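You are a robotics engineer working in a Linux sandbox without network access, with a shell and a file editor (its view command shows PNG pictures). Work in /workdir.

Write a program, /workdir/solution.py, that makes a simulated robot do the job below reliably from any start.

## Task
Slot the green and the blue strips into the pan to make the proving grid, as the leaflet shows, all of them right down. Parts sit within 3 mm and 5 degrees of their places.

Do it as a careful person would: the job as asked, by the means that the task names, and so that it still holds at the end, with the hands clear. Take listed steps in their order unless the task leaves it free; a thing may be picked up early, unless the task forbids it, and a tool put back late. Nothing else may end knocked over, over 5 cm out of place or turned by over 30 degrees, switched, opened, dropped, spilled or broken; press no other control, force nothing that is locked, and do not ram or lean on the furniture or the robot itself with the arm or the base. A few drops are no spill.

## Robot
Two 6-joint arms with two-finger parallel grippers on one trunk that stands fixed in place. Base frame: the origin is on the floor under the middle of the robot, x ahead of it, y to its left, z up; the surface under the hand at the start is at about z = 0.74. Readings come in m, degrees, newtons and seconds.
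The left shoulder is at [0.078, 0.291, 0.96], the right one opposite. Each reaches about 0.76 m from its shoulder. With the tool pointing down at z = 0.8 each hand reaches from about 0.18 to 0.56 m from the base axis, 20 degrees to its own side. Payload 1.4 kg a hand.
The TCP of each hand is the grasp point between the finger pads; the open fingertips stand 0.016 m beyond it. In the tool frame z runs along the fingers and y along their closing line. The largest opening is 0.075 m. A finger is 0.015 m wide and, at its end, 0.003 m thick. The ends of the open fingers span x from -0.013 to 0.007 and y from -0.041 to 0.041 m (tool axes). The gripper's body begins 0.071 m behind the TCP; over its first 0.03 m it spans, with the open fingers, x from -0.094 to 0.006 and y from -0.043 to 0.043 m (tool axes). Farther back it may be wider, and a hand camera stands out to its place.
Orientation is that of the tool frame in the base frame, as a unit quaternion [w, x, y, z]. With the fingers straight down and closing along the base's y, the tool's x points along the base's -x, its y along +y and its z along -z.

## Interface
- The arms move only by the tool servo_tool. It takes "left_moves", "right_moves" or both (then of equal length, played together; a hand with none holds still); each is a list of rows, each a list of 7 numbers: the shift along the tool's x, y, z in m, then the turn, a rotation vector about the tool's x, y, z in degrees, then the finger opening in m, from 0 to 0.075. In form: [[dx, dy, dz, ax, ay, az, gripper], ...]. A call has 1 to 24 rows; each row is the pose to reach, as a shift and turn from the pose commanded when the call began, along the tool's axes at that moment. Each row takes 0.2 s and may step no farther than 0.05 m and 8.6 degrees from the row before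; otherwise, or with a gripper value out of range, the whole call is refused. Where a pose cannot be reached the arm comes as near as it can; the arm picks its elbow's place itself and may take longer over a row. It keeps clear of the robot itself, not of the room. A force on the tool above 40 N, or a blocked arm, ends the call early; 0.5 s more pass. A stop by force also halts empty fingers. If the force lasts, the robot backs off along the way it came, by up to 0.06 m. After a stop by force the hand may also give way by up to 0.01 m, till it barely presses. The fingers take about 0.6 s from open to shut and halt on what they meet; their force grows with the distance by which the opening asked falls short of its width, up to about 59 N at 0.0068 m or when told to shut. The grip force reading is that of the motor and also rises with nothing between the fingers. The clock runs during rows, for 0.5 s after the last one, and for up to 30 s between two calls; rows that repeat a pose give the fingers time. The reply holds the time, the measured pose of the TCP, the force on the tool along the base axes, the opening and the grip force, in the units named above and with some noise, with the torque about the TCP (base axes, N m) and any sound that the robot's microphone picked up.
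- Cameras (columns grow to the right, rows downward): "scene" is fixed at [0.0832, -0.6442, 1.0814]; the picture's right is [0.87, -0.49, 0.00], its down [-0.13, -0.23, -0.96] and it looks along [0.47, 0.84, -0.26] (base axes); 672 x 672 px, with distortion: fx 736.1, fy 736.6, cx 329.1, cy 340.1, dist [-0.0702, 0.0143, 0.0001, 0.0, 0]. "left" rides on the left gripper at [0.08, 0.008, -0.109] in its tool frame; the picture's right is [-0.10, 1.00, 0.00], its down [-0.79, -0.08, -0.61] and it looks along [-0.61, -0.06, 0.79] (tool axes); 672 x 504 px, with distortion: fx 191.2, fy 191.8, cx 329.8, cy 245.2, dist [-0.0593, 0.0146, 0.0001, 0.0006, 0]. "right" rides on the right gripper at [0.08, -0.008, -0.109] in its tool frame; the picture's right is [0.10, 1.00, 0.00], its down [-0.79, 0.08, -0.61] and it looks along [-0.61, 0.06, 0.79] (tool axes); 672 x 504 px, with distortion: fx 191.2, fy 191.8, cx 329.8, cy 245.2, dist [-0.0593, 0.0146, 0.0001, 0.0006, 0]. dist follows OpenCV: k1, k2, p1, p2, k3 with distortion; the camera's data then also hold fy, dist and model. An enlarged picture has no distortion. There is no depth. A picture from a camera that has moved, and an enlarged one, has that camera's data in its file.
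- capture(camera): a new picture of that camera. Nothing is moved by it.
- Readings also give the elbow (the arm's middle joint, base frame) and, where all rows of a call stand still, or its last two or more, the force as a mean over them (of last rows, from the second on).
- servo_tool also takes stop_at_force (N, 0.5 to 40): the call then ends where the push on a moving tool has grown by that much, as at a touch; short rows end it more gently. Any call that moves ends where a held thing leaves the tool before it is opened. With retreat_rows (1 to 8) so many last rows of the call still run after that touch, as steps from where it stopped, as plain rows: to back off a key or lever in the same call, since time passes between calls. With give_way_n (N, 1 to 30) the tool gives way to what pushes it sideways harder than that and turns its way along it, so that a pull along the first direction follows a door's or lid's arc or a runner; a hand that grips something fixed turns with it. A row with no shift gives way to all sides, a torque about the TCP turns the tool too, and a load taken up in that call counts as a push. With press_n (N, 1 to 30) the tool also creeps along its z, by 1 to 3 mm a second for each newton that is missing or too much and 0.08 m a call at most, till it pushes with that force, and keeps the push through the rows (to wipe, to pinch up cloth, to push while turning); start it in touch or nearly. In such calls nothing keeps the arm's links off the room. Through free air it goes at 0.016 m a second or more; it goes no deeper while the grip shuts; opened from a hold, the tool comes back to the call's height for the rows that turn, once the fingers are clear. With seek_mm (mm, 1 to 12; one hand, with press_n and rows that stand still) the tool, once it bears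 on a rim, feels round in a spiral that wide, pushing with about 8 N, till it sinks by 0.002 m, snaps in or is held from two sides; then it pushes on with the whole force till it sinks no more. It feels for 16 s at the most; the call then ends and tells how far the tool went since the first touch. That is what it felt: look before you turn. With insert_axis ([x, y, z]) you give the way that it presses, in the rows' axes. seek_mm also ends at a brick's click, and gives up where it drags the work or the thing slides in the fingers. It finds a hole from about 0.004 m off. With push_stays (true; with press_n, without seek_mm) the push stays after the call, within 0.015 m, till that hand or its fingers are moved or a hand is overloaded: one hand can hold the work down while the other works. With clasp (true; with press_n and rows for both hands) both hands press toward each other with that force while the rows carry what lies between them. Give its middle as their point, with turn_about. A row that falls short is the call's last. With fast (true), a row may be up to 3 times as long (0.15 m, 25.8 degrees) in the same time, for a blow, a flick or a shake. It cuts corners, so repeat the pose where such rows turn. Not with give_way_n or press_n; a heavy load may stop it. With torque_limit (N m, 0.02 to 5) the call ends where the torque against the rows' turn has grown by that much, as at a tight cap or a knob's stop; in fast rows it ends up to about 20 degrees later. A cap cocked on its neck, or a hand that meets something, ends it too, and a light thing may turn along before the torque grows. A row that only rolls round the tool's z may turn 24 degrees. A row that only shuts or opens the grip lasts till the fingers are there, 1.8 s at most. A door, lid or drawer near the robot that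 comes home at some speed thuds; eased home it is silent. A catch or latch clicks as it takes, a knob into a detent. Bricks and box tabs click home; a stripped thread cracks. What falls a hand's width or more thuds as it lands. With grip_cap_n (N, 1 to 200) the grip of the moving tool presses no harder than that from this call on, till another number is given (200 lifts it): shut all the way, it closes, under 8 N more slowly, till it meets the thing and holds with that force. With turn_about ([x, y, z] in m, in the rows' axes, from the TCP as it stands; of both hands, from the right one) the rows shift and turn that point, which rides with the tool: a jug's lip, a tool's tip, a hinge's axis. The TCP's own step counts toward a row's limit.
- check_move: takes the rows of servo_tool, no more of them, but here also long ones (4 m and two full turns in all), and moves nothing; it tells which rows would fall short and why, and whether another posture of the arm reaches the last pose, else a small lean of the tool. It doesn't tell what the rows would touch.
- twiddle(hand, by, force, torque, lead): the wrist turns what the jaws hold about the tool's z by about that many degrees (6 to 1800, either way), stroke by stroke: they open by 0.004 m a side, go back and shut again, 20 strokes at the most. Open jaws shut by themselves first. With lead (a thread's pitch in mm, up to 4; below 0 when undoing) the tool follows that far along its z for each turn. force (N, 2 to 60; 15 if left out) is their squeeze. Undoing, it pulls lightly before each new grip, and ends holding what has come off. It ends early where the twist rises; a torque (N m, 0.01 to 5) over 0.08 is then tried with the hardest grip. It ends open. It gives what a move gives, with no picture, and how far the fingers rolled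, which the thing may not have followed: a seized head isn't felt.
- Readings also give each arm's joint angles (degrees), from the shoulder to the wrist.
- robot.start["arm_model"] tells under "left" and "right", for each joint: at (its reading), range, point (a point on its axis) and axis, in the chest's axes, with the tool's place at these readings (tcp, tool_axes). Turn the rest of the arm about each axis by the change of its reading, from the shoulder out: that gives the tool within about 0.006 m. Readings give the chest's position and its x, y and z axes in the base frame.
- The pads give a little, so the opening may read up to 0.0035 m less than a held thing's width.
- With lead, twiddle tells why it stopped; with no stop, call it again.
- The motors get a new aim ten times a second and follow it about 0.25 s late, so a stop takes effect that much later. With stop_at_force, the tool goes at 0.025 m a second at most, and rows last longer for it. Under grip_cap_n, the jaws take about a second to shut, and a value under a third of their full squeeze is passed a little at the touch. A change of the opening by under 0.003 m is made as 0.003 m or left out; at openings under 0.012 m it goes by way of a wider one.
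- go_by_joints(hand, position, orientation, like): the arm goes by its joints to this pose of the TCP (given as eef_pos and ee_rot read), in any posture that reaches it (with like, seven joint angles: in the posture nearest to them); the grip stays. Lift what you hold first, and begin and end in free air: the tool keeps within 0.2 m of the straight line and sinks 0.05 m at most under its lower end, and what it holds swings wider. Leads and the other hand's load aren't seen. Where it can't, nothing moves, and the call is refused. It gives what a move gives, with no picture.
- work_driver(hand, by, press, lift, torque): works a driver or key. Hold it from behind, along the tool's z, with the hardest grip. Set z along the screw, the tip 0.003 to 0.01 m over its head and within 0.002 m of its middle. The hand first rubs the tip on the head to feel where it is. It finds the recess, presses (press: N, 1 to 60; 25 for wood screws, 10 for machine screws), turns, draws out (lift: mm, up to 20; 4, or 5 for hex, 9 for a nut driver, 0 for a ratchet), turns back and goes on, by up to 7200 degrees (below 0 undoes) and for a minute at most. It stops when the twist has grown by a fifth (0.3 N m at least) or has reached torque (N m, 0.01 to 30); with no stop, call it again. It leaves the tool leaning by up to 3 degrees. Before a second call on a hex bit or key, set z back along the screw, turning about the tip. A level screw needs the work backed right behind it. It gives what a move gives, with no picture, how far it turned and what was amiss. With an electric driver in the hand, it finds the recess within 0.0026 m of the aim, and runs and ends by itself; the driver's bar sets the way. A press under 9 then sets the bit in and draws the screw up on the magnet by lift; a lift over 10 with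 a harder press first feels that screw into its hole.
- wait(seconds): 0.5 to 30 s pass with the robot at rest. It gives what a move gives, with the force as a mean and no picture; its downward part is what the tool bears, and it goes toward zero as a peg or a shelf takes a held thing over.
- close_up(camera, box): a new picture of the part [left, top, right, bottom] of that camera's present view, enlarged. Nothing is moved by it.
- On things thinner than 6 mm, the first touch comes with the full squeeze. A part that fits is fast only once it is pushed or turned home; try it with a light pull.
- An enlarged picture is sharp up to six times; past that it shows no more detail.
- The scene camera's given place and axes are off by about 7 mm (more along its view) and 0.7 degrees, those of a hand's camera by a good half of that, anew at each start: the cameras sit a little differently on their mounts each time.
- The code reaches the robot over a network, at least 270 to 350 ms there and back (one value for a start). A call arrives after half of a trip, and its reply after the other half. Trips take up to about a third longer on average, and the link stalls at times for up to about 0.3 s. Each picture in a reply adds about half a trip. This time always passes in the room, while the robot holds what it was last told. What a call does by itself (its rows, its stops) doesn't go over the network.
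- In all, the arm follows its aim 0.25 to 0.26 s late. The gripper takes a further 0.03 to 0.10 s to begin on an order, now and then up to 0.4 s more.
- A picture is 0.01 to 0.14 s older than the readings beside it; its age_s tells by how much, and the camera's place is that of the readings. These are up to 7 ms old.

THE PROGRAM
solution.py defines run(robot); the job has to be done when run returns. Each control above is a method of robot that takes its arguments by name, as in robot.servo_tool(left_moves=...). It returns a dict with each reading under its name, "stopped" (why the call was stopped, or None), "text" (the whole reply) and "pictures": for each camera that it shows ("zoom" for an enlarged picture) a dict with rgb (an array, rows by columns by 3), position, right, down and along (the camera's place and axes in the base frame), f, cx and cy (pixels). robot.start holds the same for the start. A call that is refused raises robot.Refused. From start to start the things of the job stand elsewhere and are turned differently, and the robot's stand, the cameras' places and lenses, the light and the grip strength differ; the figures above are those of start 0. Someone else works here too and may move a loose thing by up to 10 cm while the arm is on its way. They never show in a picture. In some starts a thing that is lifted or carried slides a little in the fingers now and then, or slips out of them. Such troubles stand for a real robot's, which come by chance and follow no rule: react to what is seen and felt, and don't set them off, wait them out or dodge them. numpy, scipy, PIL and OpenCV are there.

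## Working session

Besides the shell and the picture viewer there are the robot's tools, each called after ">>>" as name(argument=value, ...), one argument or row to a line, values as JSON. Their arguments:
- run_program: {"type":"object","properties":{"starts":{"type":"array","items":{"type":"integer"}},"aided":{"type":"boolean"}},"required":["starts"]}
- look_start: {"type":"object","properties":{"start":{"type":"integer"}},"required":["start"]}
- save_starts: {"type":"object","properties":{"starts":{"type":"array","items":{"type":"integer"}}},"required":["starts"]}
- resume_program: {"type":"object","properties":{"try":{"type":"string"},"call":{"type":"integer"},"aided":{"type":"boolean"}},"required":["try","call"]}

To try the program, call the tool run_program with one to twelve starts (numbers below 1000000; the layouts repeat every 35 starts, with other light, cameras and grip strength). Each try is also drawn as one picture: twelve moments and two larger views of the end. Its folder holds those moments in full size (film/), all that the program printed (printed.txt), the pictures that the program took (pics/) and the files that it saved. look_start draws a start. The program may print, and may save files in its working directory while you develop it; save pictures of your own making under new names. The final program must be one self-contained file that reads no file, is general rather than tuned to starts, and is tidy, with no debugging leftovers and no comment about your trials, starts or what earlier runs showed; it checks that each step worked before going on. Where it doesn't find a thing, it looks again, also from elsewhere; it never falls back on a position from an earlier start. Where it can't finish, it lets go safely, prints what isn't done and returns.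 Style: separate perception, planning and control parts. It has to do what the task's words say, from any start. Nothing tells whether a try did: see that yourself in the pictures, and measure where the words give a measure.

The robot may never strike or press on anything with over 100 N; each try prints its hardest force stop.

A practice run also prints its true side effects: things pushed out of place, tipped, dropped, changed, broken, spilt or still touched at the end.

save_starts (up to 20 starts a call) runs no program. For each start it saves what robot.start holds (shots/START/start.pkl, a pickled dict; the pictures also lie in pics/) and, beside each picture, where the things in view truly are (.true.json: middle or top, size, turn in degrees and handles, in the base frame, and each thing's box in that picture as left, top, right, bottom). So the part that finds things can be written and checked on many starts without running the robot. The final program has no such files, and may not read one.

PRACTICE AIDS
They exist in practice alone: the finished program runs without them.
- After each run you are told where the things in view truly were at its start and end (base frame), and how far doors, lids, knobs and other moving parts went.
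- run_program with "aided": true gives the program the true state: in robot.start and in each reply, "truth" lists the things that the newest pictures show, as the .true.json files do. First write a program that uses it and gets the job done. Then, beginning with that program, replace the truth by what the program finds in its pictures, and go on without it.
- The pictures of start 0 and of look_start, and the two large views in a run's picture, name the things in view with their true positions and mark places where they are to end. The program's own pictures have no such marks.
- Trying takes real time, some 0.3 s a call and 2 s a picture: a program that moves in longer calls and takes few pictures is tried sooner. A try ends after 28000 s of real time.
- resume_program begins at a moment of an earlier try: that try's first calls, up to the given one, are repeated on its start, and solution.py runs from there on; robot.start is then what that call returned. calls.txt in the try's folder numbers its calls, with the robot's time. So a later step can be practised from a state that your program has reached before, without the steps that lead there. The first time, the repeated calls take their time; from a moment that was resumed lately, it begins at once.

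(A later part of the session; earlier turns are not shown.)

```bash
cd /workdir && cat src/35_scene.py src/40_kin.py
```

```text
# ======================================================================================
# Perception: keeping track of the pan, the strips and the hands
# ======================================================================================

ANYWHERE_ON_TABLE = spread([300, 300, 1e-3], [1e-3, 1e-3, 300])
RAW_CAMERA = spread(12, 3)
CAMERA = [(spread(3, 0.6), 8), (spread(7.5, 1.5), 14)]
STRIP = [(spread([1.5, 0.7, 1.5], [0.7, 1, 0.5]), 3), (spread([4, 1.5, 4], [1.5, 3, 1]), 8),
         (spread([12, 1.5, 7], [1.5, 8, 1]), 24)]
RIGHT_DOWN = (3, 2.8, 2.2)
PARTLY_DOWN = (6, 4, 21)
GOOD_SUPPORT = {"pan": 0.55, "green": 0.45, "blue": 0.4}


class Strip(Body):
    """A strip: in a slot, in a hand (holder, and its pose in the tool), or loose."""

    def __init__(self, colour, pose):
        super().__init__(colour, pose)
        self.slot = self.holder = self.in_tool = None
        self.setbacks = 0

    def is_at(self, pose, tolerance_mm):
        """Whether both ends of the top edge are within a tolerance (along, across, up) of where a pose has them."""
        ends = [(side * HALF_LENGTH[self.kind], 0, STRIP_HEIGHT) for side in (-1, 1)]
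        seen = apply(inverse(pose) @ self.pose, ends)
        return any(np.all(np.abs(seen[::order] - ends) / MM < tolerance_mm) for order in (1, -1))


class Sighting(NamedTuple):
    """The pan as a hand saw it: the arm's readings, and the camera's pose in the pan's frame."""
    arm: object
    angles: np.ndarray
    read_pose: np.ndarray
    camera: np.ndarray


class Scene:
    """What is known of the pan and the strips, kept up to date from the hands' cameras."""

    def __init__(self, robot, arms):
        self.robot, self.arms = robot, arms
        self.lenses = {arm: View(robot.start["pictures"][arm.hand]) for arm in arms}
        self.pan, self.strips, self.racks = None, [], []

    def bodies(self):
        return [self.pan] + self.strips

    def of_colour(self, colour):
        return [strip for strip in self.strips if colour in (None, strip.kind)]

    def seated(self, colour=None):
        return [strip for strip in self.of_colour(colour) if strip.slot is not None]

    def loose(self, colour=None):
        return [strip for strip in self.of_colour(colour) if strip.slot is None and strip.holder is None]

    def held(self):
        return next((strip for strip in self.strips if strip.holder), None)

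    def missing(self, colour):
        return len(SLOTS[colour]) - len(self.of_colour(colour))

    def empty_slots(self, colour):
        return sorted(set(range(len(SLOTS[colour]))) - {strip.slot for strip in self.of_colour(colour)})

    def slot_of(self, strip, tolerance_mm=RIGHT_DOWN):
        return next((slot for slot in range(len(SLOTS[strip.kind]))
                     if strip.is_at(seat(self.pan.pose, strip.kind, slot), tolerance_mm)), None)

    def in_rack(self, strip):
        return any(strip.is_at(rack.pose, (8, 6, 4)) for rack in self.racks)

    def follow_hand(self):
        strip = self.held()
        if strip:
            strip.pose = strip.holder.pose() @ strip.in_tool

    def picture(self, arm, focus=None):
        """A new view from a hand, enlarged on the focus points if there are any."""
        lens = self.lenses[arm]
        lens.pose = arm.pose() @ arm.mount
        if focus is None:
            view = View(self.robot.capture(camera=arm.hand)["pictures"][arm.hand])
        else:
            pixels = np.clip(lens.project(focus), 14, lens.size - 14)
            box = np.r_[pixels.min(0) - 14, pixels.max(0) + 14].astype(int).tolist()
            view = View(self.robot.close_up(camera=arm.hand, box=box)["pictures"]["zoom"])
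        view.pose = lens.pose
        for other in self.arms:
            view.hidden |= view.outline(gripper_hulls(other.pose(), other.opening(), (1 if other is arm else 4) * MM))
        return view

    def find_pan(self, view):
        """The pose at which a view shows the pan, or None. The view's pose is fitted along with it."""
        guesses = pan_guesses(view) + ([self.pan.pose] if self.pan else [])
        if not guesses:
            return None
        pan = Body("pan", guesses[0])
        trials = [({}, {view: (view.pose, RAW_CAMERA), pan: (guess @ shift(x * MM, y * MM), ANYWHERE_ON_TABLE)},
                   0.08 * view.focal[0]) for x, y in [(0, 0), (8, 8), (-8, -8), (8, -8), (-8, 8)] for guess in guesses]
        fit = best_fit([view], [pan], [pan], trials, 1)
        if fit.support < GOOD_SUPPORT["pan"] or fit.samples < 300:
            return None
        reverse = self.pan is not None and pan.pose[:3, 0] @ self.pan.pose[:3, 0] < 0
        return pan.pose @ turn(z=np.pi * reverse)

    def sight_pan(self, arm, *others):
        """Find out how a hand stands to the pan; returns the placed view, which takes in other parts too."""
        view = self.picture(arm, np.vstack([body.corners() for body in (self.pan, *others)]))
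        fit = best_fit([view], [self.pan] + self.seated(), self.bodies(), scattered(view, CAMERA, [view], self.pan))
        apparent = apply(arm.modelled_pose() @ arm.mount @ inverse(view.pose), self.pan.corners())
        if fit.support < GOOD_SUPPORT["pan"] or np.abs(apparent - self.pan.corners())[:, :2].max() > 0.018:
            raise Trouble("the pan is not where it was")
        arm.seen_at(view.pose @ inverse(arm.mount))
        return view

    def sight_strip(self, arm, strip):
        """Find out how a hand stands to the strip that it is about to take, with the parts around it as landmarks."""
        near = [strip] if strip.holder else [body for body in self.bodies() if np.linalg.norm(
            body.pose[:3, 3] - strip.pose[:3, 3]) < (0.25 if body is self.pan else 0.12)]
        view = self.picture(arm, np.vstack([body.corners() for body in near]))
        view.pose, known = arm.modelled_pose() @ arm.mount, strip.pose
        best_fit([view], near, self.bodies(), scattered(view, CAMERA, [view], strip), 0.8)
        if not (self.measure(strip, [view], STRIP[:1]) and strip.is_at(known, 4)):
            raise Trouble(f"a {strip.kind} strip is not where it was")
        strip.pose = known
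        arm.seen_at(view.pose @ inverse(arm.mount))

    def measure(self, strip, views, doubts):
        """Fit a strip to placed views, searching ever wider; true if it was found."""
        before, trials = strip.pose, scattered(strip, doubts, views, strip)
        found = best_fit(views, [strip], self.bodies(), trials, 0.82).support > GOOD_SUPPORT[strip.kind]
        if not found:
            strip.pose = before
        elif strip.holder:
            strip.in_tool = inverse(strip.holder.pose()) @ strip.pose
        return found

    def take_stock(self, views):
        """Find the strips in placed views: in the slots, where they stood in the racks, and elsewhere."""
        in_slots = [Strip(colour, seat(self.pan.pose, colour, slot))
                    for colour in SLOTS for slot in range(len(SLOTS[colour]))]
        self.strips = ([strip for strip in self.strips if strip.holder or self.in_rack(strip)]
                       + [strip for strip in in_slots if may_be_there(strip, views)])
        self.follow_hand()
        self.strips = [strip for strip in self.strips if strip.holder or self.measure(strip, views, STRIP[:2])]
        for colour in SLOTS:
            if self.missing(colour) > 1:
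                self.find_racked(colour, views)
            for seed in range(self.missing(colour) + 2):
                if self.missing(colour) > 0:
                    self.find_fallen(colour, views, seed)
        for strip in self.loose():
            strip.slot = self.slot_of(strip)
        self.racks = self.racks or [Body(f"{strip.kind} rack", strip.pose) for strip in self.loose()]

    def find_racked(self, colour, views):
        """Add the strips that stand side by side and are not known yet."""
        def is_new(pose):
            return all(np.any(np.abs(offset(strip.pose, pose)[:2]) > (0.12, 0.018)) for strip in self.strips)

        sigma = spread([20, 4, 2], [1, 0.5, 3])
        for view in views:
            fresh = [Strip(colour, pose) for pose in strip_guesses(view, colour) if is_new(pose)]
            for strip in fresh:
                trials = [({strip: strip.pose @ shift(x * MM)}, {strip: (strip.pose, sigma)}, 0.03 * view.focal[0])
                          for x in (0, -12, 12, -30, 30, -42, 42)]
                fit = best_fit(views, [strip], self.bodies() + fresh, trials, 1)
                if fit.support > GOOD_SUPPORT[colour] and is_new(strip.pose):
                    self.strips.append(strip)

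    def find_fallen(self, colour, views, seed):
        """Add a strip that lies anyhow, if one is found."""
        guesses = fallen_strip_guesses(views, colour, self.of_colour(colour), seed)
        strip = Strip(colour, guesses[0])
        trials = [({strip: guess @ shift(x * MM)}, {strip: (guess, spread([20, 8, 8], [15, 4, 4]))},
                   0.04 * views[0].focal[0]) for x in (0, -10, 10) for guess in guesses]
        if best_fit(views, [strip], self.bodies() + [strip], trials, 1.2).support > GOOD_SUPPORT[colour]:
            self.strips.append(strip)


def calibrate(sightings, pan, doubt):
    """Fit the pan's place and the arms' errors, these within a share of their usual size; true if all agrees."""
    arms = list(dict.fromkeys(sighting.arm for sighting in sightings))
    usual = np.array([0.7, 2, 2, 2, 1.5, 1.5, 0.4, 0.4, 0.4]) * DEG
    scale = np.r_[np.tile(doubt * usual, len(arms)), 0.3, 0.3, 1]

    def unpack(values):
        values = values * scale
        errors = {arm: arm.joint_error + values[9 * k:9 * k + 6] for k, arm in enumerate(arms)}
        mounts = {arm: turn(*values[9 * k + 6:9 * k + 9]) @ arm.mount for k, arm in enumerate(arms)}
        return errors, mounts, pan.pose @ shift(*values[-3:-1]) @ turn(z=values[-1])

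    def misfit(values):
        errors, mounts, pan_pose = unpack(values)
        return np.concatenate([values] + [
            offset(arm.correction(angles, errors[arm]) @ read @ mounts[arm], pan_pose @ camera) / spread(1.5, 0.3)
            for arm, angles, read, camera in sightings])

    result = least_squares(misfit, np.zeros(len(scale)))
    if np.abs(result.fun[len(scale):]).max() > 5:
        return False
    errors, mounts, pan.pose = unpack(result.x)
    for arm in arms:
        arm.joint_error, arm.mount = errors[arm], mounts[arm]
    return True


# ======================================================================================
# Planning: arm kinematics
# ======================================================================================

JOINTS = [0, 1, 3, 4, 5, 6]


class Kinematics:
    """An arm's nominal chain, in the base frame and in radians."""

    def __init__(self, start, hand):
        model = start["arm_model"][hand]
        chest = frame(orthonormal(np.transpose(start["chest axes"])), start["chest position"])
        self.rest = np.array(model["at"])[JOINTS] * DEG
        self.limits = np.array(model["range"])[JOINTS].T * DEG
        self.pivots = apply(chest, np.array(model["point"])[JOINTS])
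        self.axes = unit(np.array(model["axis"])[JOINTS]) @ chest[:3, :3].T
        self.tool = chest @ frame(orthonormal(np.transpose(model["tool_axes"])), model["tcp"])

    def chain(self, angles):
        """The tool's pose and the joints' pivots and axes."""
        link, pivots, axes = np.eye(4), [], []
        for pivot, axis, angle in zip(self.pivots, self.axes, angles - self.rest):
            pivots.append(apply(link, pivot))
            axes.append(link[:3, :3] @ axis)
            spin = rotation(axis * angle)
            link = link @ frame(spin, pivot - spin @ pivot)
        return link @ self.tool, np.array(pivots), np.array(axes)

    def pose(self, angles):
        return self.chain(angles)[0]

    def solve(self, goal, angles=None):
        """Joint angles for a tool pose with the elbow up, or None. The joints' limits are not applied."""
        if angles is None:
            ahead = [p[:2] - self.pivots[0, :2] for p in (self.pivots[3], goal[:3, 3])]
            swing = np.diff([np.arctan2(y, x) for x, y in ahead])[0] * np.sign(self.axes[0, 2])
            angles = np.r_[self.rest[0] + swing, np.array([30, 85, 60, 90, 0]) * DEG]
        for _ in range(30):
            pose, pivots, axes = self.chain(angles)
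            error = np.r_[goal[:3, 3] - pose[:3, 3], 0.2 * rotation_vector(goal[:3, :3] @ pose[:3, :3].T)]
            if np.abs(error).max() < 1e-5:
                return angles
            jacobian = np.vstack([np.cross(axes, pose[:3, 3] - pivots).T, 0.2 * axes.T])
            step = jacobian.T @ np.linalg.solve(jacobian @ jacobian.T + 2e-5 * np.eye(6), error)
            angles = angles + step * min(1, 0.5 / np.abs(step).max())
        return None

    def slack(self, angles):
        """How far the angles keep from the joints' limits and from a stretched elbow."""
        if angles is None:
            return -np.pi
        shoulder, elbow, wrist = self.chain(angles)[1][1:4]
        bend = np.arccos(np.clip(unit(elbow - shoulder) @ unit(wrist - elbow), -1, 1))
        return min((angles - self.limits[0]).min(), (self.limits[1] - angles).min(), (bend - 15 * DEG) / 2)
```

```bash
cd /workdir && cat src/45_plan.py src/50_arm.py
```

```text
# ======================================================================================
# Planning: grasps, moving the pan within reach, and a post for the watching hand
# ======================================================================================

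GRIP_DEPTH = 6 * MM
GRIP_CELL = {"green": 0.0, "blue": -21 * MM}
EDGE_PLACES = {"green": (-55, -76, 76, -102, 102), "blue": (-32, -54, -82, 82)}
FINGER_ROOM = 8 * MM
TILTS = np.array([10, 15, 20, 25, 30]) * DEG
ENTRY = {"green": PAN_RIM - SLOT_FLOOR, "blue": STRIP_HEIGHT}
CARRY_HEIGHT = 70 * MM
LEAST_SLACK = 8 * DEG
EASY_SLACK = 15 * DEG
NEAREST_PAN = 0.34
LOOKOUTS = [(0.45, 0.2, 0.27, 5, 15), (0.42, 0.05, 0.24, 30, 12), (0.43, 0.1, 0.2, 80, 10),
            (0.5, 0.27, 0.2, 0, 15), (0.35, 0.12, 0.28, 10, 10), (0.33, 0.05, 0.22, 45, 5),
            (0.47, 0.12, 0.2, 40, 20)]


def hand_pose(x, y, z, yaw=0.0, tilt=0.0):
    """Fingers down and closing across the direction yaw; with tilt they point out along that direction."""
    return shift(x, y, z) @ turn(z=yaw) @ turn(y=np.pi - tilt)


def lookout(arm, index, pan):
    """A pose from which a hand's camera overlooks the work; it is nearer the robot if the pan is."""
    x, y, z, yaw, tilt = LOOKOUTS[index % len(LOOKOUTS)]
    x = max(x + min(pan.pose[0, 3] - 0.46, 0), 0.31) if pan else x
    return hand_pose(x, y * arm.side, TABLE_Z + z, -yaw * DEG * arm.side, tilt * DEG)


def grasp(colour, tilt):
    """The tool in the frame of a strip, placed so that the fingers will stand in the middle of a cell."""
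    return hand_pose(GRIP_CELL[colour] + (15 * np.sin(tilt) - 8) * MM, 0, STRIP_HEIGHT - GRIP_DEPTH, tilt=tilt)


def edge_grasps(colour):
    """Grasps across the width of a strip that lies flat, with the fingertips level with its underside."""
    return [shift(x * MM, 0, STRIP_HEIGHT / 2) @ turn(x=side * np.pi / 2)
            @ hand_pose(0, 0, -STRIP_HALF, tilt=tilt * DEG) @ shift(-2 * MM, 0, -FINGERTIP[2])
            for x in EDGE_PLACES[colour] for side in (-1, 1) for tilt in (0, 15, 30)]


def grip_width(hold):
    return np.abs(hold[1:3, 1]) @ (2 * STRIP_HALF, STRIP_HEIGHT)


def by_edges(hold):
    return grip_width(hold) > STRIP_HEIGHT / 2


def backed_off(hold, distance):
    """A grasp drawn back at a right angle to the strip's length."""
    return shift(*-distance * unit(hold[:3, 2] * (0, 1, 1))) @ hold


def facing(pose, arm):
    """A symmetric part's pose with its x pointing away from the arm's shoulder."""
    away = pose[:2, 3] - arm.kinematics.pivots[0, :2]
    return pose if pose[:2, 0] @ away > 0 else pose @ turn(z=np.pi)


def righted(pose):
    """A strip's pose without a slight lean, which the closing fingers will take out."""
    lean = np.arctan2(pose[2, 1], pose[2, 2])
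    grip_line = shift(z=STRIP_HEIGHT - 2 * GRIP_DEPTH)
    return pose @ grip_line @ turn(x=-lean) @ inverse(grip_line) if abs(lean) < 15 * DEG else pose


def seat(pan_pose, colour, slot):
    """Where a strip sits when it is right down."""
    across = turn(z=np.pi / 2 * (colour == "blue"))
    return pan_pose @ across @ shift(0, SLOTS[colour][slot], SLOT_FLOOR)


def end_errors(colour, error):
    """How far a strip's two ends are off, along, across and up, for its pose relative to where it should be."""
    ends = np.array([[-1, 0, 0], [1, 0, 0]]) * HALF_LENGTH[colour]
    return apply(error, ends) - ends


class Stage(NamedTuple):
    """A point on a strip's way in, low end first. Lengths are in mm from its seat, forces in N."""
    low_end: float
    high_end: float
    short: float = 0.0
    lean: float = 0.0
    press: float = 0.0

    def pose(self, colour, end):
        slope = (self.high_end - self.low_end) * MM / (2 * HALF_LENGTH[colour])
        return shift(-end * self.short * MM, 0, (self.low_end + self.high_end) / 2 * MM) @ turn(y=end * slope)


def way_in(colour):
    """Where a strip is lined up, and its steps from there: stages, and the heights that its ends must be under.

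    The low end goes into its slot a little short and is slid up to the wall; only then does the other end fit.
    """
    top, short = ENTRY[colour] / MM, {"green": 2, "blue": 3.5}[colour]
    into_notches = [([Stage(24, 34, short, press=1.2)], (32, 42))] * (colour == "blue")
    return Stage(top + 3, top + 13, short), into_notches + [
        ([Stage(16, 26, short, press=1.2)], (19, 34)),
        ([Stage(14, 25, -0.5, 1.2, 1), Stage(14, 16, -0.5, 1.2, 1.2)], (19, 19))]


def best_grasp(arm, colour, places):
    """The grasp with which the arm handles a strip best at and above all places, and its slack."""
    best = None
    for tilt in TILTS:
        hold = grasp(colour, tilt)
        slack = arm.slack(*(shift(z=z) @ place @ hold for place in places for z in (0, CARRY_HEIGHT)))
        if best is None or slack > best[1]:
            best = hold, slack
        if slack > EASY_SLACK:
            break
    return best


def hindrance(tool, opening, bodies):
    """How much is in the way of a gripper: a count of the bodies' edge samples, and of millimetres of table."""
    x, y, z = np.vstack([apply(inverse(tool) @ body.pose, body.shape.points) for body in bodies]).T
    back, front, thickness = (np.interp(-z, -FINGER_SECTIONS[:, 0], column) for column in FINGER_SECTIONS.T[1:])
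    beside = np.max([back - x, x - front, np.abs(y) - opening / 2 - thickness], axis=0)
    sunk = TABLE_Z - np.vstack(gripper_hulls(tool, opening, 0))[:, 2].min()
    return np.sum((beside < 2 * MM) & (z < FINGERTIP[2] - 2.5 * MM)) + 4 * max(sunk / MM - 3, 0)


def grasp_cost(arm, place, hold, obstacles, failures):
    """How awkward a grasp is; failures are the tool poses of grasps that came to nothing."""
    tool = place @ hold
    lean = np.arccos(np.clip(-tool[2, 2], -1, 1))
    slack = arm.slack(tool, place @ backed_off(hold, CARRY_HEIGHT)) if lean < 65 * DEG else -np.pi
    if slack < -5 * DEG:
        return np.inf
    repeats = sum(np.all(np.abs(offset(failure, tool)) < spread(12, 20)) for failure in failures)
    return (np.log1p(hindrance(tool, grip_width(hold) + 2 * FINGER_ROOM, obstacles)) + lean + 1.5 * repeats
            + 4 * max(EASY_SLACK - slack, 0) + 4 * abs(hold[0, 3]))


def plan_pick(strips, seats, obstacles, failures):
    """The easiest way to take one of the strips, the earlier the better: arm, strip, the strip's pose, grasp.

    seats maps the arms that may be used to where each would put the strip; the first should end up with it.
    """
    best = np.inf, None
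    for rank, strip in enumerate(strips):
        if best[0] < 1.5 * rank:
            break
        others = [body for body in obstacles if body is not strip]
        for (second, arm), flip in itertools.product(enumerate(seats), (0, np.pi)):
            place = righted(strip.pose) @ turn(z=flip)
            for hold in [best_grasp(arm, strip.kind, [place, seats[arm]])[0]] + edge_grasps(strip.kind):
                cost = grasp_cost(arm, place, hold, others, failures) + 1.5 * rank + 0.3 * (second != by_edges(hold))
                if cost < best[0]:
                    best = cost, (arm, strip, place, hold)
    return best[1]


def pan_slack(pan_pose, workers):
    """The least slack with which the arms serve the outer slots of their colours."""
    return min(best_grasp(arm, colour, [facing(seat(pan_pose, colour, slot), arm)])[1]
               for colour, arm in workers.items() for slot in (0, -1))


def pan_clearance(pan_pose, bodies):
    """The gap, seen from above, between the pan and other parts."""
    gaps = [(np.abs(apply(inverse(pan_pose) @ body.pose, body.shape.points)[:, :2]) - PAN_HALF).max(1).min()
            for body in bodies]
    return min(gaps, default=1.0)


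def plan_haul(pan_pose, arms, workers, obstacles):
    """The pull on the inside of a wall that best brings the slots within reach: arm, opening, start, end."""
    options = []
    room = min(pan_clearance(pan_pose, obstacles) - 4 * MM, 15 * MM)
    for wall in range(4):
        square = pan_pose @ turn(z=wall * np.pi / 2)
        if square[0, 0] < -0.5:
            continue
        hook = square @ shift(16 * MM - PAN_INNER[wall % 2], 0, PAN_FLOOR + FINGERTIP[2] + 6 * MM)
        opening = WIDE_OPEN if wall % 2 else 0.036
        for veer, length in itertools.product(np.array([0, -12, 12]) * DEG, np.arange(0.02, 0.29, 0.02)):
            way = -(square @ turn(z=veer))[:3, 0]
            track = [shift(*way * length * k / 4) @ pan_pose for k in range(1, 5)]
            if (track[-1][0, 3] < min(NEAREST_PAN, pan_pose[0, 3] - 0.01)
                    or min(pan_clearance(pose, obstacles) for pose in track) < room):
                continue
            slack = np.clip(pan_slack(track[-1], workers), 0, EASY_SLACK)
            astray = np.hypot(track[-1][0, 3] - NEAREST_PAN, track[-1][1, 3])
            options.append((slack - 0.2 * astray - 0.15 * length - 0.02 * abs(veer), hook, way * (length + 10 * MM), opening))
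    for _, hook, pull, opening in sorted(options, key=lambda option: -option[0]):
        for tilt, arm in itertools.product(np.array([0, 8, 16, 24]) * DEG, arms):
            start, end = hook @ hand_pose(0, 0, 0, tilt=tilt), shift(*pull) @ hook @ hand_pose(0, 0, 0)
            if arm.slack(shift(z=CARRY_HEIGHT) @ start, start, end) > 4 * DEG:
                return arm, opening, start, end
    return None


def gripper_hulls(tool, opening, margin):
    """Point sets whose convex hulls cover a gripper."""
    hulls = [box_corners((-0.094, -0.043, -0.071), (0.002, 0.043, -0.101)),
             box_corners((-0.075, -0.031, -0.101), (-0.013, 0.031, -0.2))]
    for side in (-1, 1):
        rings = [box_corners((back - margin, side * (opening / 2 - margin), z + margin),
                             (front + margin, side * (opening / 2 + thickness + margin), z))
                 for z, back, front, thickness in FINGER_SECTIONS]
        hulls += [np.vstack(pair) for pair in zip(rings, rings[1:])]
    return [apply(tool, hull) for hull in hulls]


def arm_spheres(arm, goal):
    """Centres and radii of spheres that cover an arm from the elbow on."""
    tool, pivots, _ = arm.kinematics.chain(arm.reach(goal))
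    hand = apply(tool, [(0, 0, 0), (-0.02, 0, -0.04), (-0.044, 0, -0.085), (-0.044, 0, -0.16), (0.08, 0, -0.109)])
    return (np.vstack([hand, pivots[4], np.linspace(pivots[2], pivots[3], 5)]),
            np.array([0.02, 0.04, 0.07, 0.05, 0.03] + [0.05] * 6))


def arm_gap(first, second):
    return (np.linalg.norm(first[0][:, None] - second[0], axis=2) - first[1][:, None] - second[1]).min()


def plan_post(watcher, lens, worker, pan, colour, slots):
    """A pose from which the watcher's camera sees the pan and a strip's face while keeping off the worker."""
    seats = [facing(seat(pan.pose, colour, slot), worker) for slot in (min(slots), max(slots))]
    tools = [place @ best_grasp(worker, colour, [place])[0] for place in seats]
    busy = [arm_spheres(worker, shift(z=z) @ tool) for tool in tools for z in (0, CARRY_HEIGHT)]
    busy += [(apply(shift(z=CARRY_HEIGHT) @ place, SHAPES[colour].corners), np.zeros(8)) for place in seats]
    points = SHAPES[colour].points
    ends = [points[side * points[:, 0] > 0.6 * HALF_LENGTH[colour]] for side in (-1, 1)]
    above, best = shift(z=ENTRY[colour]), (0, None)
    for x, aside, yaw, tilt in itertools.product(np.arange(0.26, 0.47, 0.05), np.arange(0.12, 0.33, 0.04),
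                                                 (0, 25, 50), (10, 25)):
        post = hand_pose(x, pan.pose[1, 3] + watcher.side * aside, TABLE_Z + 0.14,
                         -watcher.side * yaw * DEG, tilt * DEG)
        if abs(post[1, 3]) > 0.3 or watcher.slack(post) < 5 * DEG:
            continue
        spheres = arm_spheres(watcher, post)
        if min(arm_gap(spheres, other) for other in busy) < 0.035:
            continue
        lens.pose, scores = post @ watcher.mount, []
        for place, tool in zip(seats, tools):
            lens.hidden = lens.outline(gripper_hulls(post, 0, 4 * MM) + gripper_hulls(above @ tool, 0, 4 * MM))
            shown = [lens.shows(lens.project(apply(pose, part))).mean() for pose, part in
                     [(above @ place, ends[0]), (above @ place, ends[1]), (pan.pose, pan.shape.points)]]
            sight = lens.pose[:3, 3] - place[:3, 3]
            scores.append(np.prod(np.add(shown, 0.1)) * min(abs(unit(sight) @ place[:3, 1]), 0.6)
                          / np.linalg.norm(sight))
        best = max(best, (min(scores), post), key=lambda entry: entry[0])
    return best[1]


def plan_handover(giver, taker, strip, hold):
    """Where the giver best offers a strip that it holds by the edges: its pose, and the strip's pose in its tool."""
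    best = 0, None
    for in_tool in (strip.in_tool, strip.in_tool @ turn(z=np.pi)):
        edges = inverse(in_tool)
        if abs(edges[0, 3] - hold[0, 3]) < 0.05:
            continue
        for x, y, yaw, roll in itertools.product((0.34, 0.4), (-0.08, 0, 0.08), range(0, 360, 20), (30, 45)):
            place = shift(x, y, TABLE_Z + 0.12) @ turn(z=yaw * DEG) @ turn(x=np.sign(edges[1, 3]) * roll * DEG)
            slack = giver.slack(place @ edges, place @ backed_off(edges, 0.04))
            if slack > best[0]:
                slack = min(slack, taker.slack(place @ hold, place @ backed_off(hold, CARRY_HEIGHT)))
                best = max(best, (slack, (place @ edges, in_tool)), key=lambda entry: entry[0])
    return best[1]


def plan_set_down(arm, strip, bodies):
    """The tool's pose at which its strip is on the table, as far as can be from the other parts."""
    hold = inverse(strip.in_tool)
    resting = turn(x=np.sign(hold[1, 3]) * np.pi / 2 * by_edges(hold))
    others = np.vstack([apply(body.pose, body.shape.points[::5]) for body in bodies if body is not strip])
    places = [shift(x, y * arm.side, TABLE_Z) @ turn(z=yaw * DEG) @ resting
              for x in (0.3, 0.35) for y in (0.1, 0.2, 0.3) for yaw in (-90, -60, 60, 90)]

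    def room(place):
        gaps = apply(place, strip.shape.points[::10])[:, None, :2] - others[:, :2]
        return arm.slack(place @ hold) > 0, np.linalg.norm(gaps, axis=2).min()

    return max(places, key=room) @ hold


# ======================================================================================
# Control
# ======================================================================================

WIDE_OPEN = 0.075
DEAD_BAND = np.array([0.4, 1.1, -1.1, 0.9, 0.6, 0.6]) * DEG
STIFFNESS = np.array([80, 80, 80, 10, 10, 10])
FINGER_SECTIONS = np.array([(16, -2, 6, 3), (0, -13, 7, 7), (-30, -40, 5, 17), (-71, -94, 2, 28)]) * MM


class Arm:
    """Moves one hand. Goals are true poses: what the cameras tell of the readings' errors is allowed for."""

    def __init__(self, robot, hand):
        self.robot, self.hand, self.side = robot, hand, 1 if hand == "left" else -1
        self.kinematics = Kinematics(robot.start, hand)
        self.reading = robot.start
        self.command = self.read_pose()
        self.grip = WIDE_OPEN
        self.mount = inverse(self.command) @ View(robot.start["pictures"][hand]).read_pose
        self.mount_known = False
        self.joint_error = np.zeros(6)
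        self.fixes = []
        self.settled = False
        self.settles = 0

    def read_pose(self):
        axes = Rotation.from_quat(np.roll(self.reading[f"{self.hand}_ee_rot"], -1)).as_matrix()
        return frame(axes, self.reading[f"{self.hand}_eef_pos"])

    def angles(self):
        return np.array(self.reading[f"{self.hand}_joint angles"])[JOINTS] * DEG

    def opening(self):
        return self.reading[f"{self.hand}_opening"]

    def holds_something(self):
        return self.grip == 0 and self.opening() > 1.5 * MM

    def correction(self, angles, joint_error):
        return self.kinematics.pose(angles + joint_error) @ inverse(self.kinematics.pose(angles))

    def residue(self, angles, at_rest):
        """What the latest picture from a like posture showed beyond the joint errors."""
        for seen_angles, residue, settled in reversed(self.fixes):
            if np.abs(seen_angles - angles).max() < 30 * DEG and (settled or not at_rest):
                return residue
        return np.eye(4)

    def modelled_pose(self):
        return self.correction(self.angles(), self.joint_error) @ self.read_pose()

    def pose(self):
        return self.modelled_pose() @ self.residue(self.angles(), at_rest=False)

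    def seen_at(self, pose):
        """Take in where a picture shows the tool to be."""
        self.fixes.append((self.angles(), inverse(self.modelled_pose()) @ pose, self.settled))

    def angles_for(self, goal):
        angles = self.kinematics.solve(goal)
        if angles is not None:
            angles = self.kinematics.solve(goal @ inverse(self.residue(angles, at_rest=True)), angles)
        return None if angles is None else angles - self.joint_error

    def slack(self, *goals):
        return min(self.kinematics.slack(self.angles_for(goal)) for goal in goals)

    def reach(self, goal):
        angles = self.angles_for(goal)
        if angles is None:
            raise Trouble(f"the {self.hand} hand cannot reach {goal[:3, 3].round(3)}")
        return angles

    def command_for(self, goal):
        return self.kinematics.pose(self.reach(goal))

    def bearing(self, goal, force, point):
        """The goal moved on by as much as the soft joints give way when the tool exerts a force at a point."""
        angles = self.angles()
        _, pivots, axes = self.kinematics.chain(angles)
        return self.correction(angles, np.cross(axes, point - pivots) @ force / STIFFNESS) @ goal

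    def play(self, commands, openings=()):
        """Send rows, the first ones with openings of their own; a stop by force or a lost load raises Trouble."""
        openings = itertools.chain(openings, itertools.repeat(self.grip))
        for first in range(0, len(commands), 24):
            batch = commands[first:first + 24]
            rows = [np.r_[offset(self.command, pose) / np.repeat([1, DEG], 3), opening].tolist()
                    for pose, opening in zip(batch, openings)]
            self.reading = self.robot.servo_tool(**{f"{self.hand}_moves": rows})
            self.command, self.settled = batch[-1], False
            if self.reading["stopped"]:
                self.command, self.settles = self.read_pose(), 0
                raise Trouble(f"the {self.hand} hand was stopped: {self.reading['stopped']}")

    @staticmethod
    def line(start, end, step, least=1):
        """Rows from start to end that keep within a step (m) and a like turn."""
        twist = offset(start, end)
        length = max(np.linalg.norm(twist[:3]), 0.25 * np.linalg.norm(twist[3:]))
        count = max(least, int(np.ceil(length / step)))
        return [start @ from_twist(twist * k / count) for k in range(1, count + 1)]

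    def jiggled(self, commands, strengths):
        """The rows with each joint rocked across its friction, so that it follows small changes."""
        angles = self.angles()
        back = inverse(self.kinematics.pose(angles))
        return [pose @ back @ self.kinematics.pose(angles + DEAD_BAND * strength * (-1) ** k)
                for k, (pose, strength) in enumerate(zip(commands, strengths))] + [commands[-1]]

    def move(self, *goals, step=0.025):
        stops = [self.command] + [self.command_for(goal) for goal in goals]
        self.play([pose for start, end in zip(stops, stops[1:]) for pose in self.line(start, end, step)])

    def swing(self, goal):
        """Go to a goal along a straight line while the wrist's joints turn evenly, however far that is."""
        start, target = self.command, self.command_for(goal)
        angles = np.linspace(self.angles(), self.reach(goal), 5)[1:-1]
        points = np.linspace(start[:3, 3], target[:3, 3], 5)[1:-1]
        stops = [start, *(frame(self.kinematics.pose(a)[:3, :3], p) for a, p in zip(angles, points)), target]
        self.play([pose for start, end in zip(stops, stops[1:]) for pose in self.line(start, end, 0.03)])

    def rise(self, height):
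        self.play(self.line(self.command, shift(z=height) @ self.read_pose(), 0.012))

    def settle(self, goal):
        """Come to rest exactly at a goal in free air, by a jiggle that dies away."""
        target = self.command_for(goal)
        if len(self.line(self.command, target, 0.005)) > 1:
            self.move(goal, step=0.015)
        self.play(self.jiggled([target] * 19, np.linspace(1.8, 0.4, 19)))
        self.settles += 1
        self.command = target @ from_twist(offset(target, self.read_pose()) / min(self.settles, 4))
        self.settled = True

    def ease(self, *goals, strength=1.2, step=1.5 * MM):
        """Move slowly and with a steady jiggle, as one works a part into its seat."""
        stops = [self.command] + [self.command_for(goal) for goal in goals]
        commands = [pose for start, end in zip(stops, stops[1:]) for pose in self.line(start, end, step, 2)]
        strengths = [strength] * len(commands) + [0.8 * strength, 0.5 * strength]
        self.play(self.jiggled(commands + commands[-1:] * 2, strengths))

    def shut_on(self, width):
        """Close the fingers slowly, going on after a jolt at the first touch; true if they hold that width."""
        openings, self.grip = np.arange(self.grip - 4 * MM, width - 2 * MM, -4 * MM), 0.0
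        with contextlib.suppress(Trouble):
            self.play([self.command] * len(openings), openings)
        self.play([self.command] * 2)
        return -3.5 * MM < self.opening() - width < 2 * MM and self.holds_something()

    def open(self):
        self.grip = min(self.opening() + 2 * FINGER_ROOM, WIDE_OPEN)
        self.play([self.command] * 4)

    def haul(self, start, end):
        """Follow a line against a load; the command leads by as much as the soft joints give way."""
        lead = np.zeros(6)
        for goal in self.line(start, end, 0.008) + [end] * 5:
            target = self.command_for(goal)
            self.play(self.line(self.command, target @ from_twist(lead), 0.008))
            lead = np.clip(lead + 0.6 * offset(self.read_pose(), target), -spread(80, 20), spread(80, 20))
        self.play(self.line(self.command, self.read_pose(), 0.008))
```

```bash
cd /workdir && sed -n 1,330p src/70_task.py
```

```text
# ======================================================================================
# The job
# ======================================================================================

ROUNDS = 16


class Job:
    """One hand works while the other one's camera watches from the side."""

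    def __init__(self, robot):
        self.arms = [Arm(robot, hand) for hand in HANDS]
        self.scene = Scene(robot, self.arms)
        self.setbacks = (Trouble, robot.Refused)
        self.calibrated = False
        self.posted = None
        self.failed_grasps, self.pressed_again = [], set()

    def other(self, arm):
        return self.arms[arm is self.arms[0]]

    def worker(self, colour):
        """The hand that holds a strip of this colour, else the one on whose side they stand."""
        held = self.scene.held()
        if held and held.kind == colour:
            return held.holder
        return self.arms[int(sum(strip.pose[1, 3] - 0.05 for strip in self.scene.loose(colour)) < 0)]

    def next_seat(self, arm, colour):
        """The empty slot farthest from the watching arm, so that seated strips do not hide the next one."""
        shoulder = self.other(arm).kinematics.pivots[0]
        seats = [facing(seat(self.scene.pan.pose, colour, slot), arm) for slot in self.scene.empty_slots(colour)]
        return max(seats, key=lambda place: np.linalg.norm(place[:3, 3] - shoulder))

    def park(self, *arms):
        self.posted = None
        for arm in arms:
            if arm.pose()[2, 3] < TABLE_Z + 0.1:
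                arm.rise(TABLE_Z + 0.12 - arm.pose()[2, 3])
            arm.swing(hand_pose(0.33, 0.3 * arm.side, TABLE_Z + 0.19, tilt=5 * DEG))

    def check_hands(self):
        """Note a strip that has left its hand, and let go of anything that is gripped by mistake."""
        strip = self.scene.held()
        if strip and not strip.holder.holds_something():
            self.scene.strips.remove(strip)
        for arm in self.arms:
            if arm.holds_something() and not (strip and strip.holder is arm):
                arm.open()

    def look_round(self, arm, first, wanted):
        """Views with their sightings of the pan, from as many lookouts as it takes to get the wanted number."""
        scene, sightings, tips = self.scene, {}, []
        arm.grip = WIDE_OPEN
        for index in range(first, first + len(LOOKOUTS)):
            arm.settle(lookout(arm, index, scene.pan))
            view = scene.picture(arm)
            pose = scene.find_pan(view)
            if pose is not None:
                scene.pan = Body("pan", pose)
                sightings[view] = Sighting(arm, arm.angles(), arm.read_pose(), inverse(pose) @ view.pose)
            if not arm.mount_known:
                tips.append(scene.picture(arm, apply(arm.pose(), box_corners((0, -0.05, -0.02), (0.012, 0.05, 0.025)))))
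                mount = camera_mount(tips, arm.mount, arm.opening()) if len(tips) >= 3 else None
                if mount is not None:
                    arm.mount, arm.mount_known = mount, True
            if len(sightings) >= wanted and arm.mount_known:
                break
        self.park(arm)
        if len(sightings) < wanted:
            raise Trouble(f"the {arm.hand} hand does not find the pan")
        return sightings

    def survey(self, first):
        """Find the pan and the strips. The first hand looks once more at the end, in case the pan has moved."""
        self.check_hands()
        for arm in self.arms:
            arm.fixes.clear()
        self.park(*self.arms)
        free, sightings = [arm for arm in self.arms if not arm.holds_something()], {}
        for arm in free:
            sightings |= self.look_round(arm, first, 3)
        sightings |= self.look_round(free[0], first + 3, 1)
        if not calibrate(list(sightings.values()), self.scene.pan, 0.15 if self.calibrated else 1):
            raise Trouble("the views of the pan do not agree")
        self.calibrated = True
        for view, sighting in sightings.items():
            view.pose = self.scene.pan.pose @ sighting.camera
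        self.scene.take_stock(list(sightings))

    def bring_pan_near(self):
        """Pull the pan closer as long as some of its slots are hard to reach."""
        scene = self.scene
        for _ in range(3):
            workers = {colour: self.worker(colour) for colour in SLOTS if scene.empty_slots(colour)}
            if pan_slack(scene.pan.pose, workers) > LEAST_SLACK:
                return
            free = [arm for arm in self.arms if not arm.holds_something()]
            plan = plan_haul(scene.pan.pose, free, workers, scene.loose() + scene.racks)
            if plan is None:
                return
            arm, opening, start, end = plan
            self.park(*self.arms)
            arm.grip = opening
            for height in (CARRY_HEIGHT, 0.045):
                arm.settle(shift(z=height) @ start)
                scene.sight_pan(arm)
            arm.ease(start, step=3 * MM)
            arm.haul(start, end)
            arm.move(arm.pose() @ shift(-0.005, 0, -0.01), end @ shift(-0.01, 0, -CARRY_HEIGHT))
            scene.pan.pose = shift(*(end - start)[:3, 3]) @ scene.pan.pose
            self.survey(0)

    def post_watcher(self, worker, colour):
        """Have the other hand where it can watch the worker put in strips of a colour."""
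        scene, watcher = self.scene, self.other(worker)
        if self.posted != (watcher, colour):
            post = plan_post(watcher, scene.lenses[watcher], worker, scene.pan, colour, scene.empty_slots(colour))
            if post is None:
                raise Trouble("there is no place from which to watch")
            self.park(*self.arms)
            watcher.grip = 0.0
            watcher.settle(post)
            self.posted = watcher, colour

    def take(self, arm, strip, place, hold):
        """Line the open fingers up with a strip that is at a place, go in and shut them on it."""
        tool, near, ready, above = (place @ backed_off(hold, distance) for distance in (0, 0.03, 0.04, CARRY_HEIGHT))
        self.failed_grasps.append(tool)
        arm.grip = grip_width(hold) + 2 * FINGER_ROOM
        arm.swing(shift(z=max(TABLE_Z + 0.1 - above[2, 3], 0)) @ above)
        for _ in range(3):
            arm.settle(ready)
            self.scene.sight_strip(arm, strip)
            if np.abs(offset(ready, arm.pose())[:3]).max() < 6 * MM:
                break
        push = unit((tool - near)[:3, 3]) * (3 if by_edges(hold) else 1.2)
        arm.ease(near, arm.bearing(tool, push, tool[:3, 3]), step=4 * MM)
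        if not arm.shut_on(grip_width(hold)):
            arm.open()
            arm.move(above)
            raise Trouble(f"the {arm.hand} hand did not get hold of a {strip.kind} strip")
        self.failed_grasps.pop()
        strip.holder, strip.in_tool = arm, inverse(hold @ from_twist(offset(tool, arm.pose()) * [1, 0, 1, 0, 1, 0]))

    def pick(self, colour):
        """Lift a loose strip: one that has fallen first, else the one next to the pan."""
        scene, worker = self.scene, self.worker(colour)
        fallen = not all(map(scene.in_rack, scene.loose(colour)))
        if fallen:
            self.park(*self.arms)
        else:
            self.bring_pan_near()
            self.post_watcher(worker, colour)
        seats = {arm: self.next_seat(arm, colour) for arm in ([worker, self.other(worker)] if fallen else [worker])}
        strips = sorted(scene.loose(colour), key=lambda s: (scene.in_rack(s), abs((s.pose - scene.pan.pose)[1, 3])))
        on_pan = [strip for strip in strips if pan_clearance(scene.pan.pose, [strip]) < -5 * MM]
        plan = plan_pick(on_pan or strips, seats, scene.bodies() + scene.racks, self.failed_grasps)
        if plan is None:
            raise Trouble(f"no {colour} strip is within sight and reach")
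        self.take(*plan)
        arm, strip, place, hold = plan
        drawn = place @ backed_off(hold, 0.02)
        arm.ease(drawn, strength=0.7, step=4 * MM)
        lowest = apply(drawn @ strip.in_tool, strip.shape.corners)[:, 2].min()
        arm.move(shift(z=max(TABLE_Z + CARRY_HEIGHT + SLOT_FLOOR - lowest, 0)) @ drawn, step=0.015)

    def hand_over(self, strip):
        """Pass a strip that is held by its edges to the other hand, which takes it by its faces."""
        scene, giver, taker = self.scene, strip.holder, self.other(strip.holder)
        hold = best_grasp(taker, strip.kind, [self.next_seat(taker, strip.kind)])[0]
        self.park(*self.arms)
        scene.follow_hand()
        if not scene.measure(strip, [scene.picture(giver, strip.corners())], [(spread(3, [2, 1, 4]), 12)]):
            raise Trouble(f"the {giver.hand} hand does not see its strip")
        plan = plan_handover(giver, taker, strip, hold)
        if plan is None:
            raise Trouble("the strip cannot be passed to the other hand")
        offer, strip.in_tool = plan
        giver.swing(offer)
        giver.settle(offer)
        scene.follow_hand()
        self.take(taker, strip, strip.pose, hold)
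        giver.open()
        giver.move(offer @ shift(z=-0.04), step=0.01)
        self.park(giver, taker)

    def watch(self, arm, strip, place):
        """Measure a strip with both cameras; returns its pose relative to its seat."""
        self.scene.follow_hand()
        views = [self.scene.sight_pan(hand, strip) for hand in (self.other(arm), arm)]
        self.scene.follow_hand()
        if not self.scene.measure(strip, views, STRIP):
            raise Trouble(f"the {strip.kind} strip is not in sight")
        return inverse(place) @ strip.pose

    def insert(self, arm, strip, place):
        """Line a held strip up over its seat and work both ends into their slots, starting anew if it catches."""
        colour = strip.kind
        hover, steps = way_in(colour)

        def goal(stage):
            pose = place @ shift(y=aside) @ stage.pose(colour, end)
            force = place[:3, :3] @ (end * stage.lean, 0, -stage.press)
            return arm.bearing(pose @ inverse(strip.in_tool), force, pose[:3, 3])

        aside, end = 0.0, 1
        arm.move(goal(Stage(CARRY_HEIGHT / MM, CARRY_HEIGHT / MM)))
        arm.settle(goal(Stage(hover.high_end + 5, hover.high_end + 5)))
        self.watch(arm, strip, place)
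        for end in (1, 1, -1, -1, 1, -1):
            for _ in range(3):
                arm.settle(goal(hover))
                seen = self.watch(arm, strip, place)
                error = end_errors(colour, inverse(shift(y=aside) @ hover.pose(colour, end)) @ seen)
                if np.all(np.abs(error) < np.array([2, 1.1, 3]) * MM):
                    break
            for stages, heights in steps:
                arm.ease(*map(goal, stages))
                ends = end_errors(colour, self.watch(arm, strip, place))[::-end]
                if np.any(ends[:, 2] > np.array(heights) * MM):
                    break
            else:
                return
            aside = np.clip(aside - 0.3 * ends[0, 1], -1.5 * MM, 1.5 * MM)
            arm.ease(goal(hover), step=3 * MM)
        raise Trouble(f"the {colour} strip does not go in")

    def press_home(self, arm, strip, place):
        """Push a strip down in its slots, let go and see that it stays right down."""
        arm.ease(*(arm.bearing(place @ inverse(strip.in_tool), (0, 0, -force), place[:3, 3]) for force in (4, 1)))
        tool = arm.pose()
        arm.open()
        strip.holder, strip.pose = None, tool @ strip.in_tool
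        arm.move(shift(z=CARRY_HEIGHT) @ tool, step=0.01)
        self.watch(arm, strip, place)
        strip.slot = self.scene.slot_of(strip)
        if strip.slot is None:
            raise Trouble(f"the {strip.kind} strip is not right down")

    def press_again(self):
        """Push down a strip that stands high in its slots, once for each slot; true if there was one."""
        for strip in self.scene.loose("green") + self.scene.loose("blue"):
            colour, slot = strip.kind, self.scene.slot_of(strip, PARTLY_DOWN)
            if slot is not None and (colour, slot) not in self.pressed_again:
                self.pressed_again.add((colour, slot))
                self.set_down()
                arm = self.worker(colour)
                self.post_watcher(arm, colour)
                place = facing(seat(self.scene.pan.pose, colour, slot), arm)
                self.take(arm, strip, facing(righted(strip.pose), arm), best_grasp(arm, colour, [place])[0])
                self.press_home(arm, strip, place)
                return True
        return False

    def fill(self, colour):
        """Put one more strip of a colour into the pan."""
        if self.scene.held() is None:
            self.pick(colour)
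        strip = self.scene.held()
        if by_edges(inverse(strip.in_tool)):
            self.hand_over(strip)
        self.bring_pan_near()
        arm, place = strip.holder, self.next_seat(strip.holder, colour)
        self.post_watcher(arm, colour)
        self.insert(arm, strip, place)
        self.press_home(arm, strip, place)

    def set_down(self):
        """Put a held strip on a free part of the table."""
        self.check_hands()
        self.park(*self.arms)
        strip = self.scene.held()
        if strip:
            arm = strip.holder
            tool = plan_set_down(arm, strip, self.scene.bodies())
            arm.swing(shift(z=CARRY_HEIGHT) @ tool)
            arm.ease(arm.bearing(tool, (0, 0, -3), tool[:3, 3]), step=4 * MM)
            arm.open()
            self.scene.strips.remove(strip)
            self.park(arm)

    def assemble(self):
        """Fill the empty slots, the green ones first. Returns early when a new look is called for."""
        scene, held = self.scene, self.scene.held()
        if self.press_again():
            return
        if held and (held.setbacks > 1 or held.kind == "blue" and scene.empty_slots("green")):
            self.set_down()
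            return
        if scene.empty_slots("green") and scene.seated("blue"):
            raise Trouble("a green strip is not seen under the blue ones")
        for colour in SLOTS:
            while scene.empty_slots(colour):
                self.fill(colour)

    def do(self):
        """Look and work by turns until a look shows the finished grid."""
        for count in range(ROUNDS):
            try:
                self.survey(first=2 * count)
                if not any(map(self.scene.empty_slots, SLOTS)):
                    return
                self.assemble()
            except self.setbacks as setback:
                print(f"Looking again: {setback}")
                if self.scene.held():
                    self.scene.held().setbacks += 1
        with contextlib.suppress(*self.setbacks):
            self.set_down()
        for colour in SLOTS:
            if self.scene.empty_slots(colour):
                print(f"Not done: {len(self.scene.empty_slots(colour))} of the {colour} strips are not in their slots")


def run(robot):
    Job(robot).do()
```

```bash
cd /workdir && sed -n '331,$p' src/70_task.py
```

```text
(no output)
```

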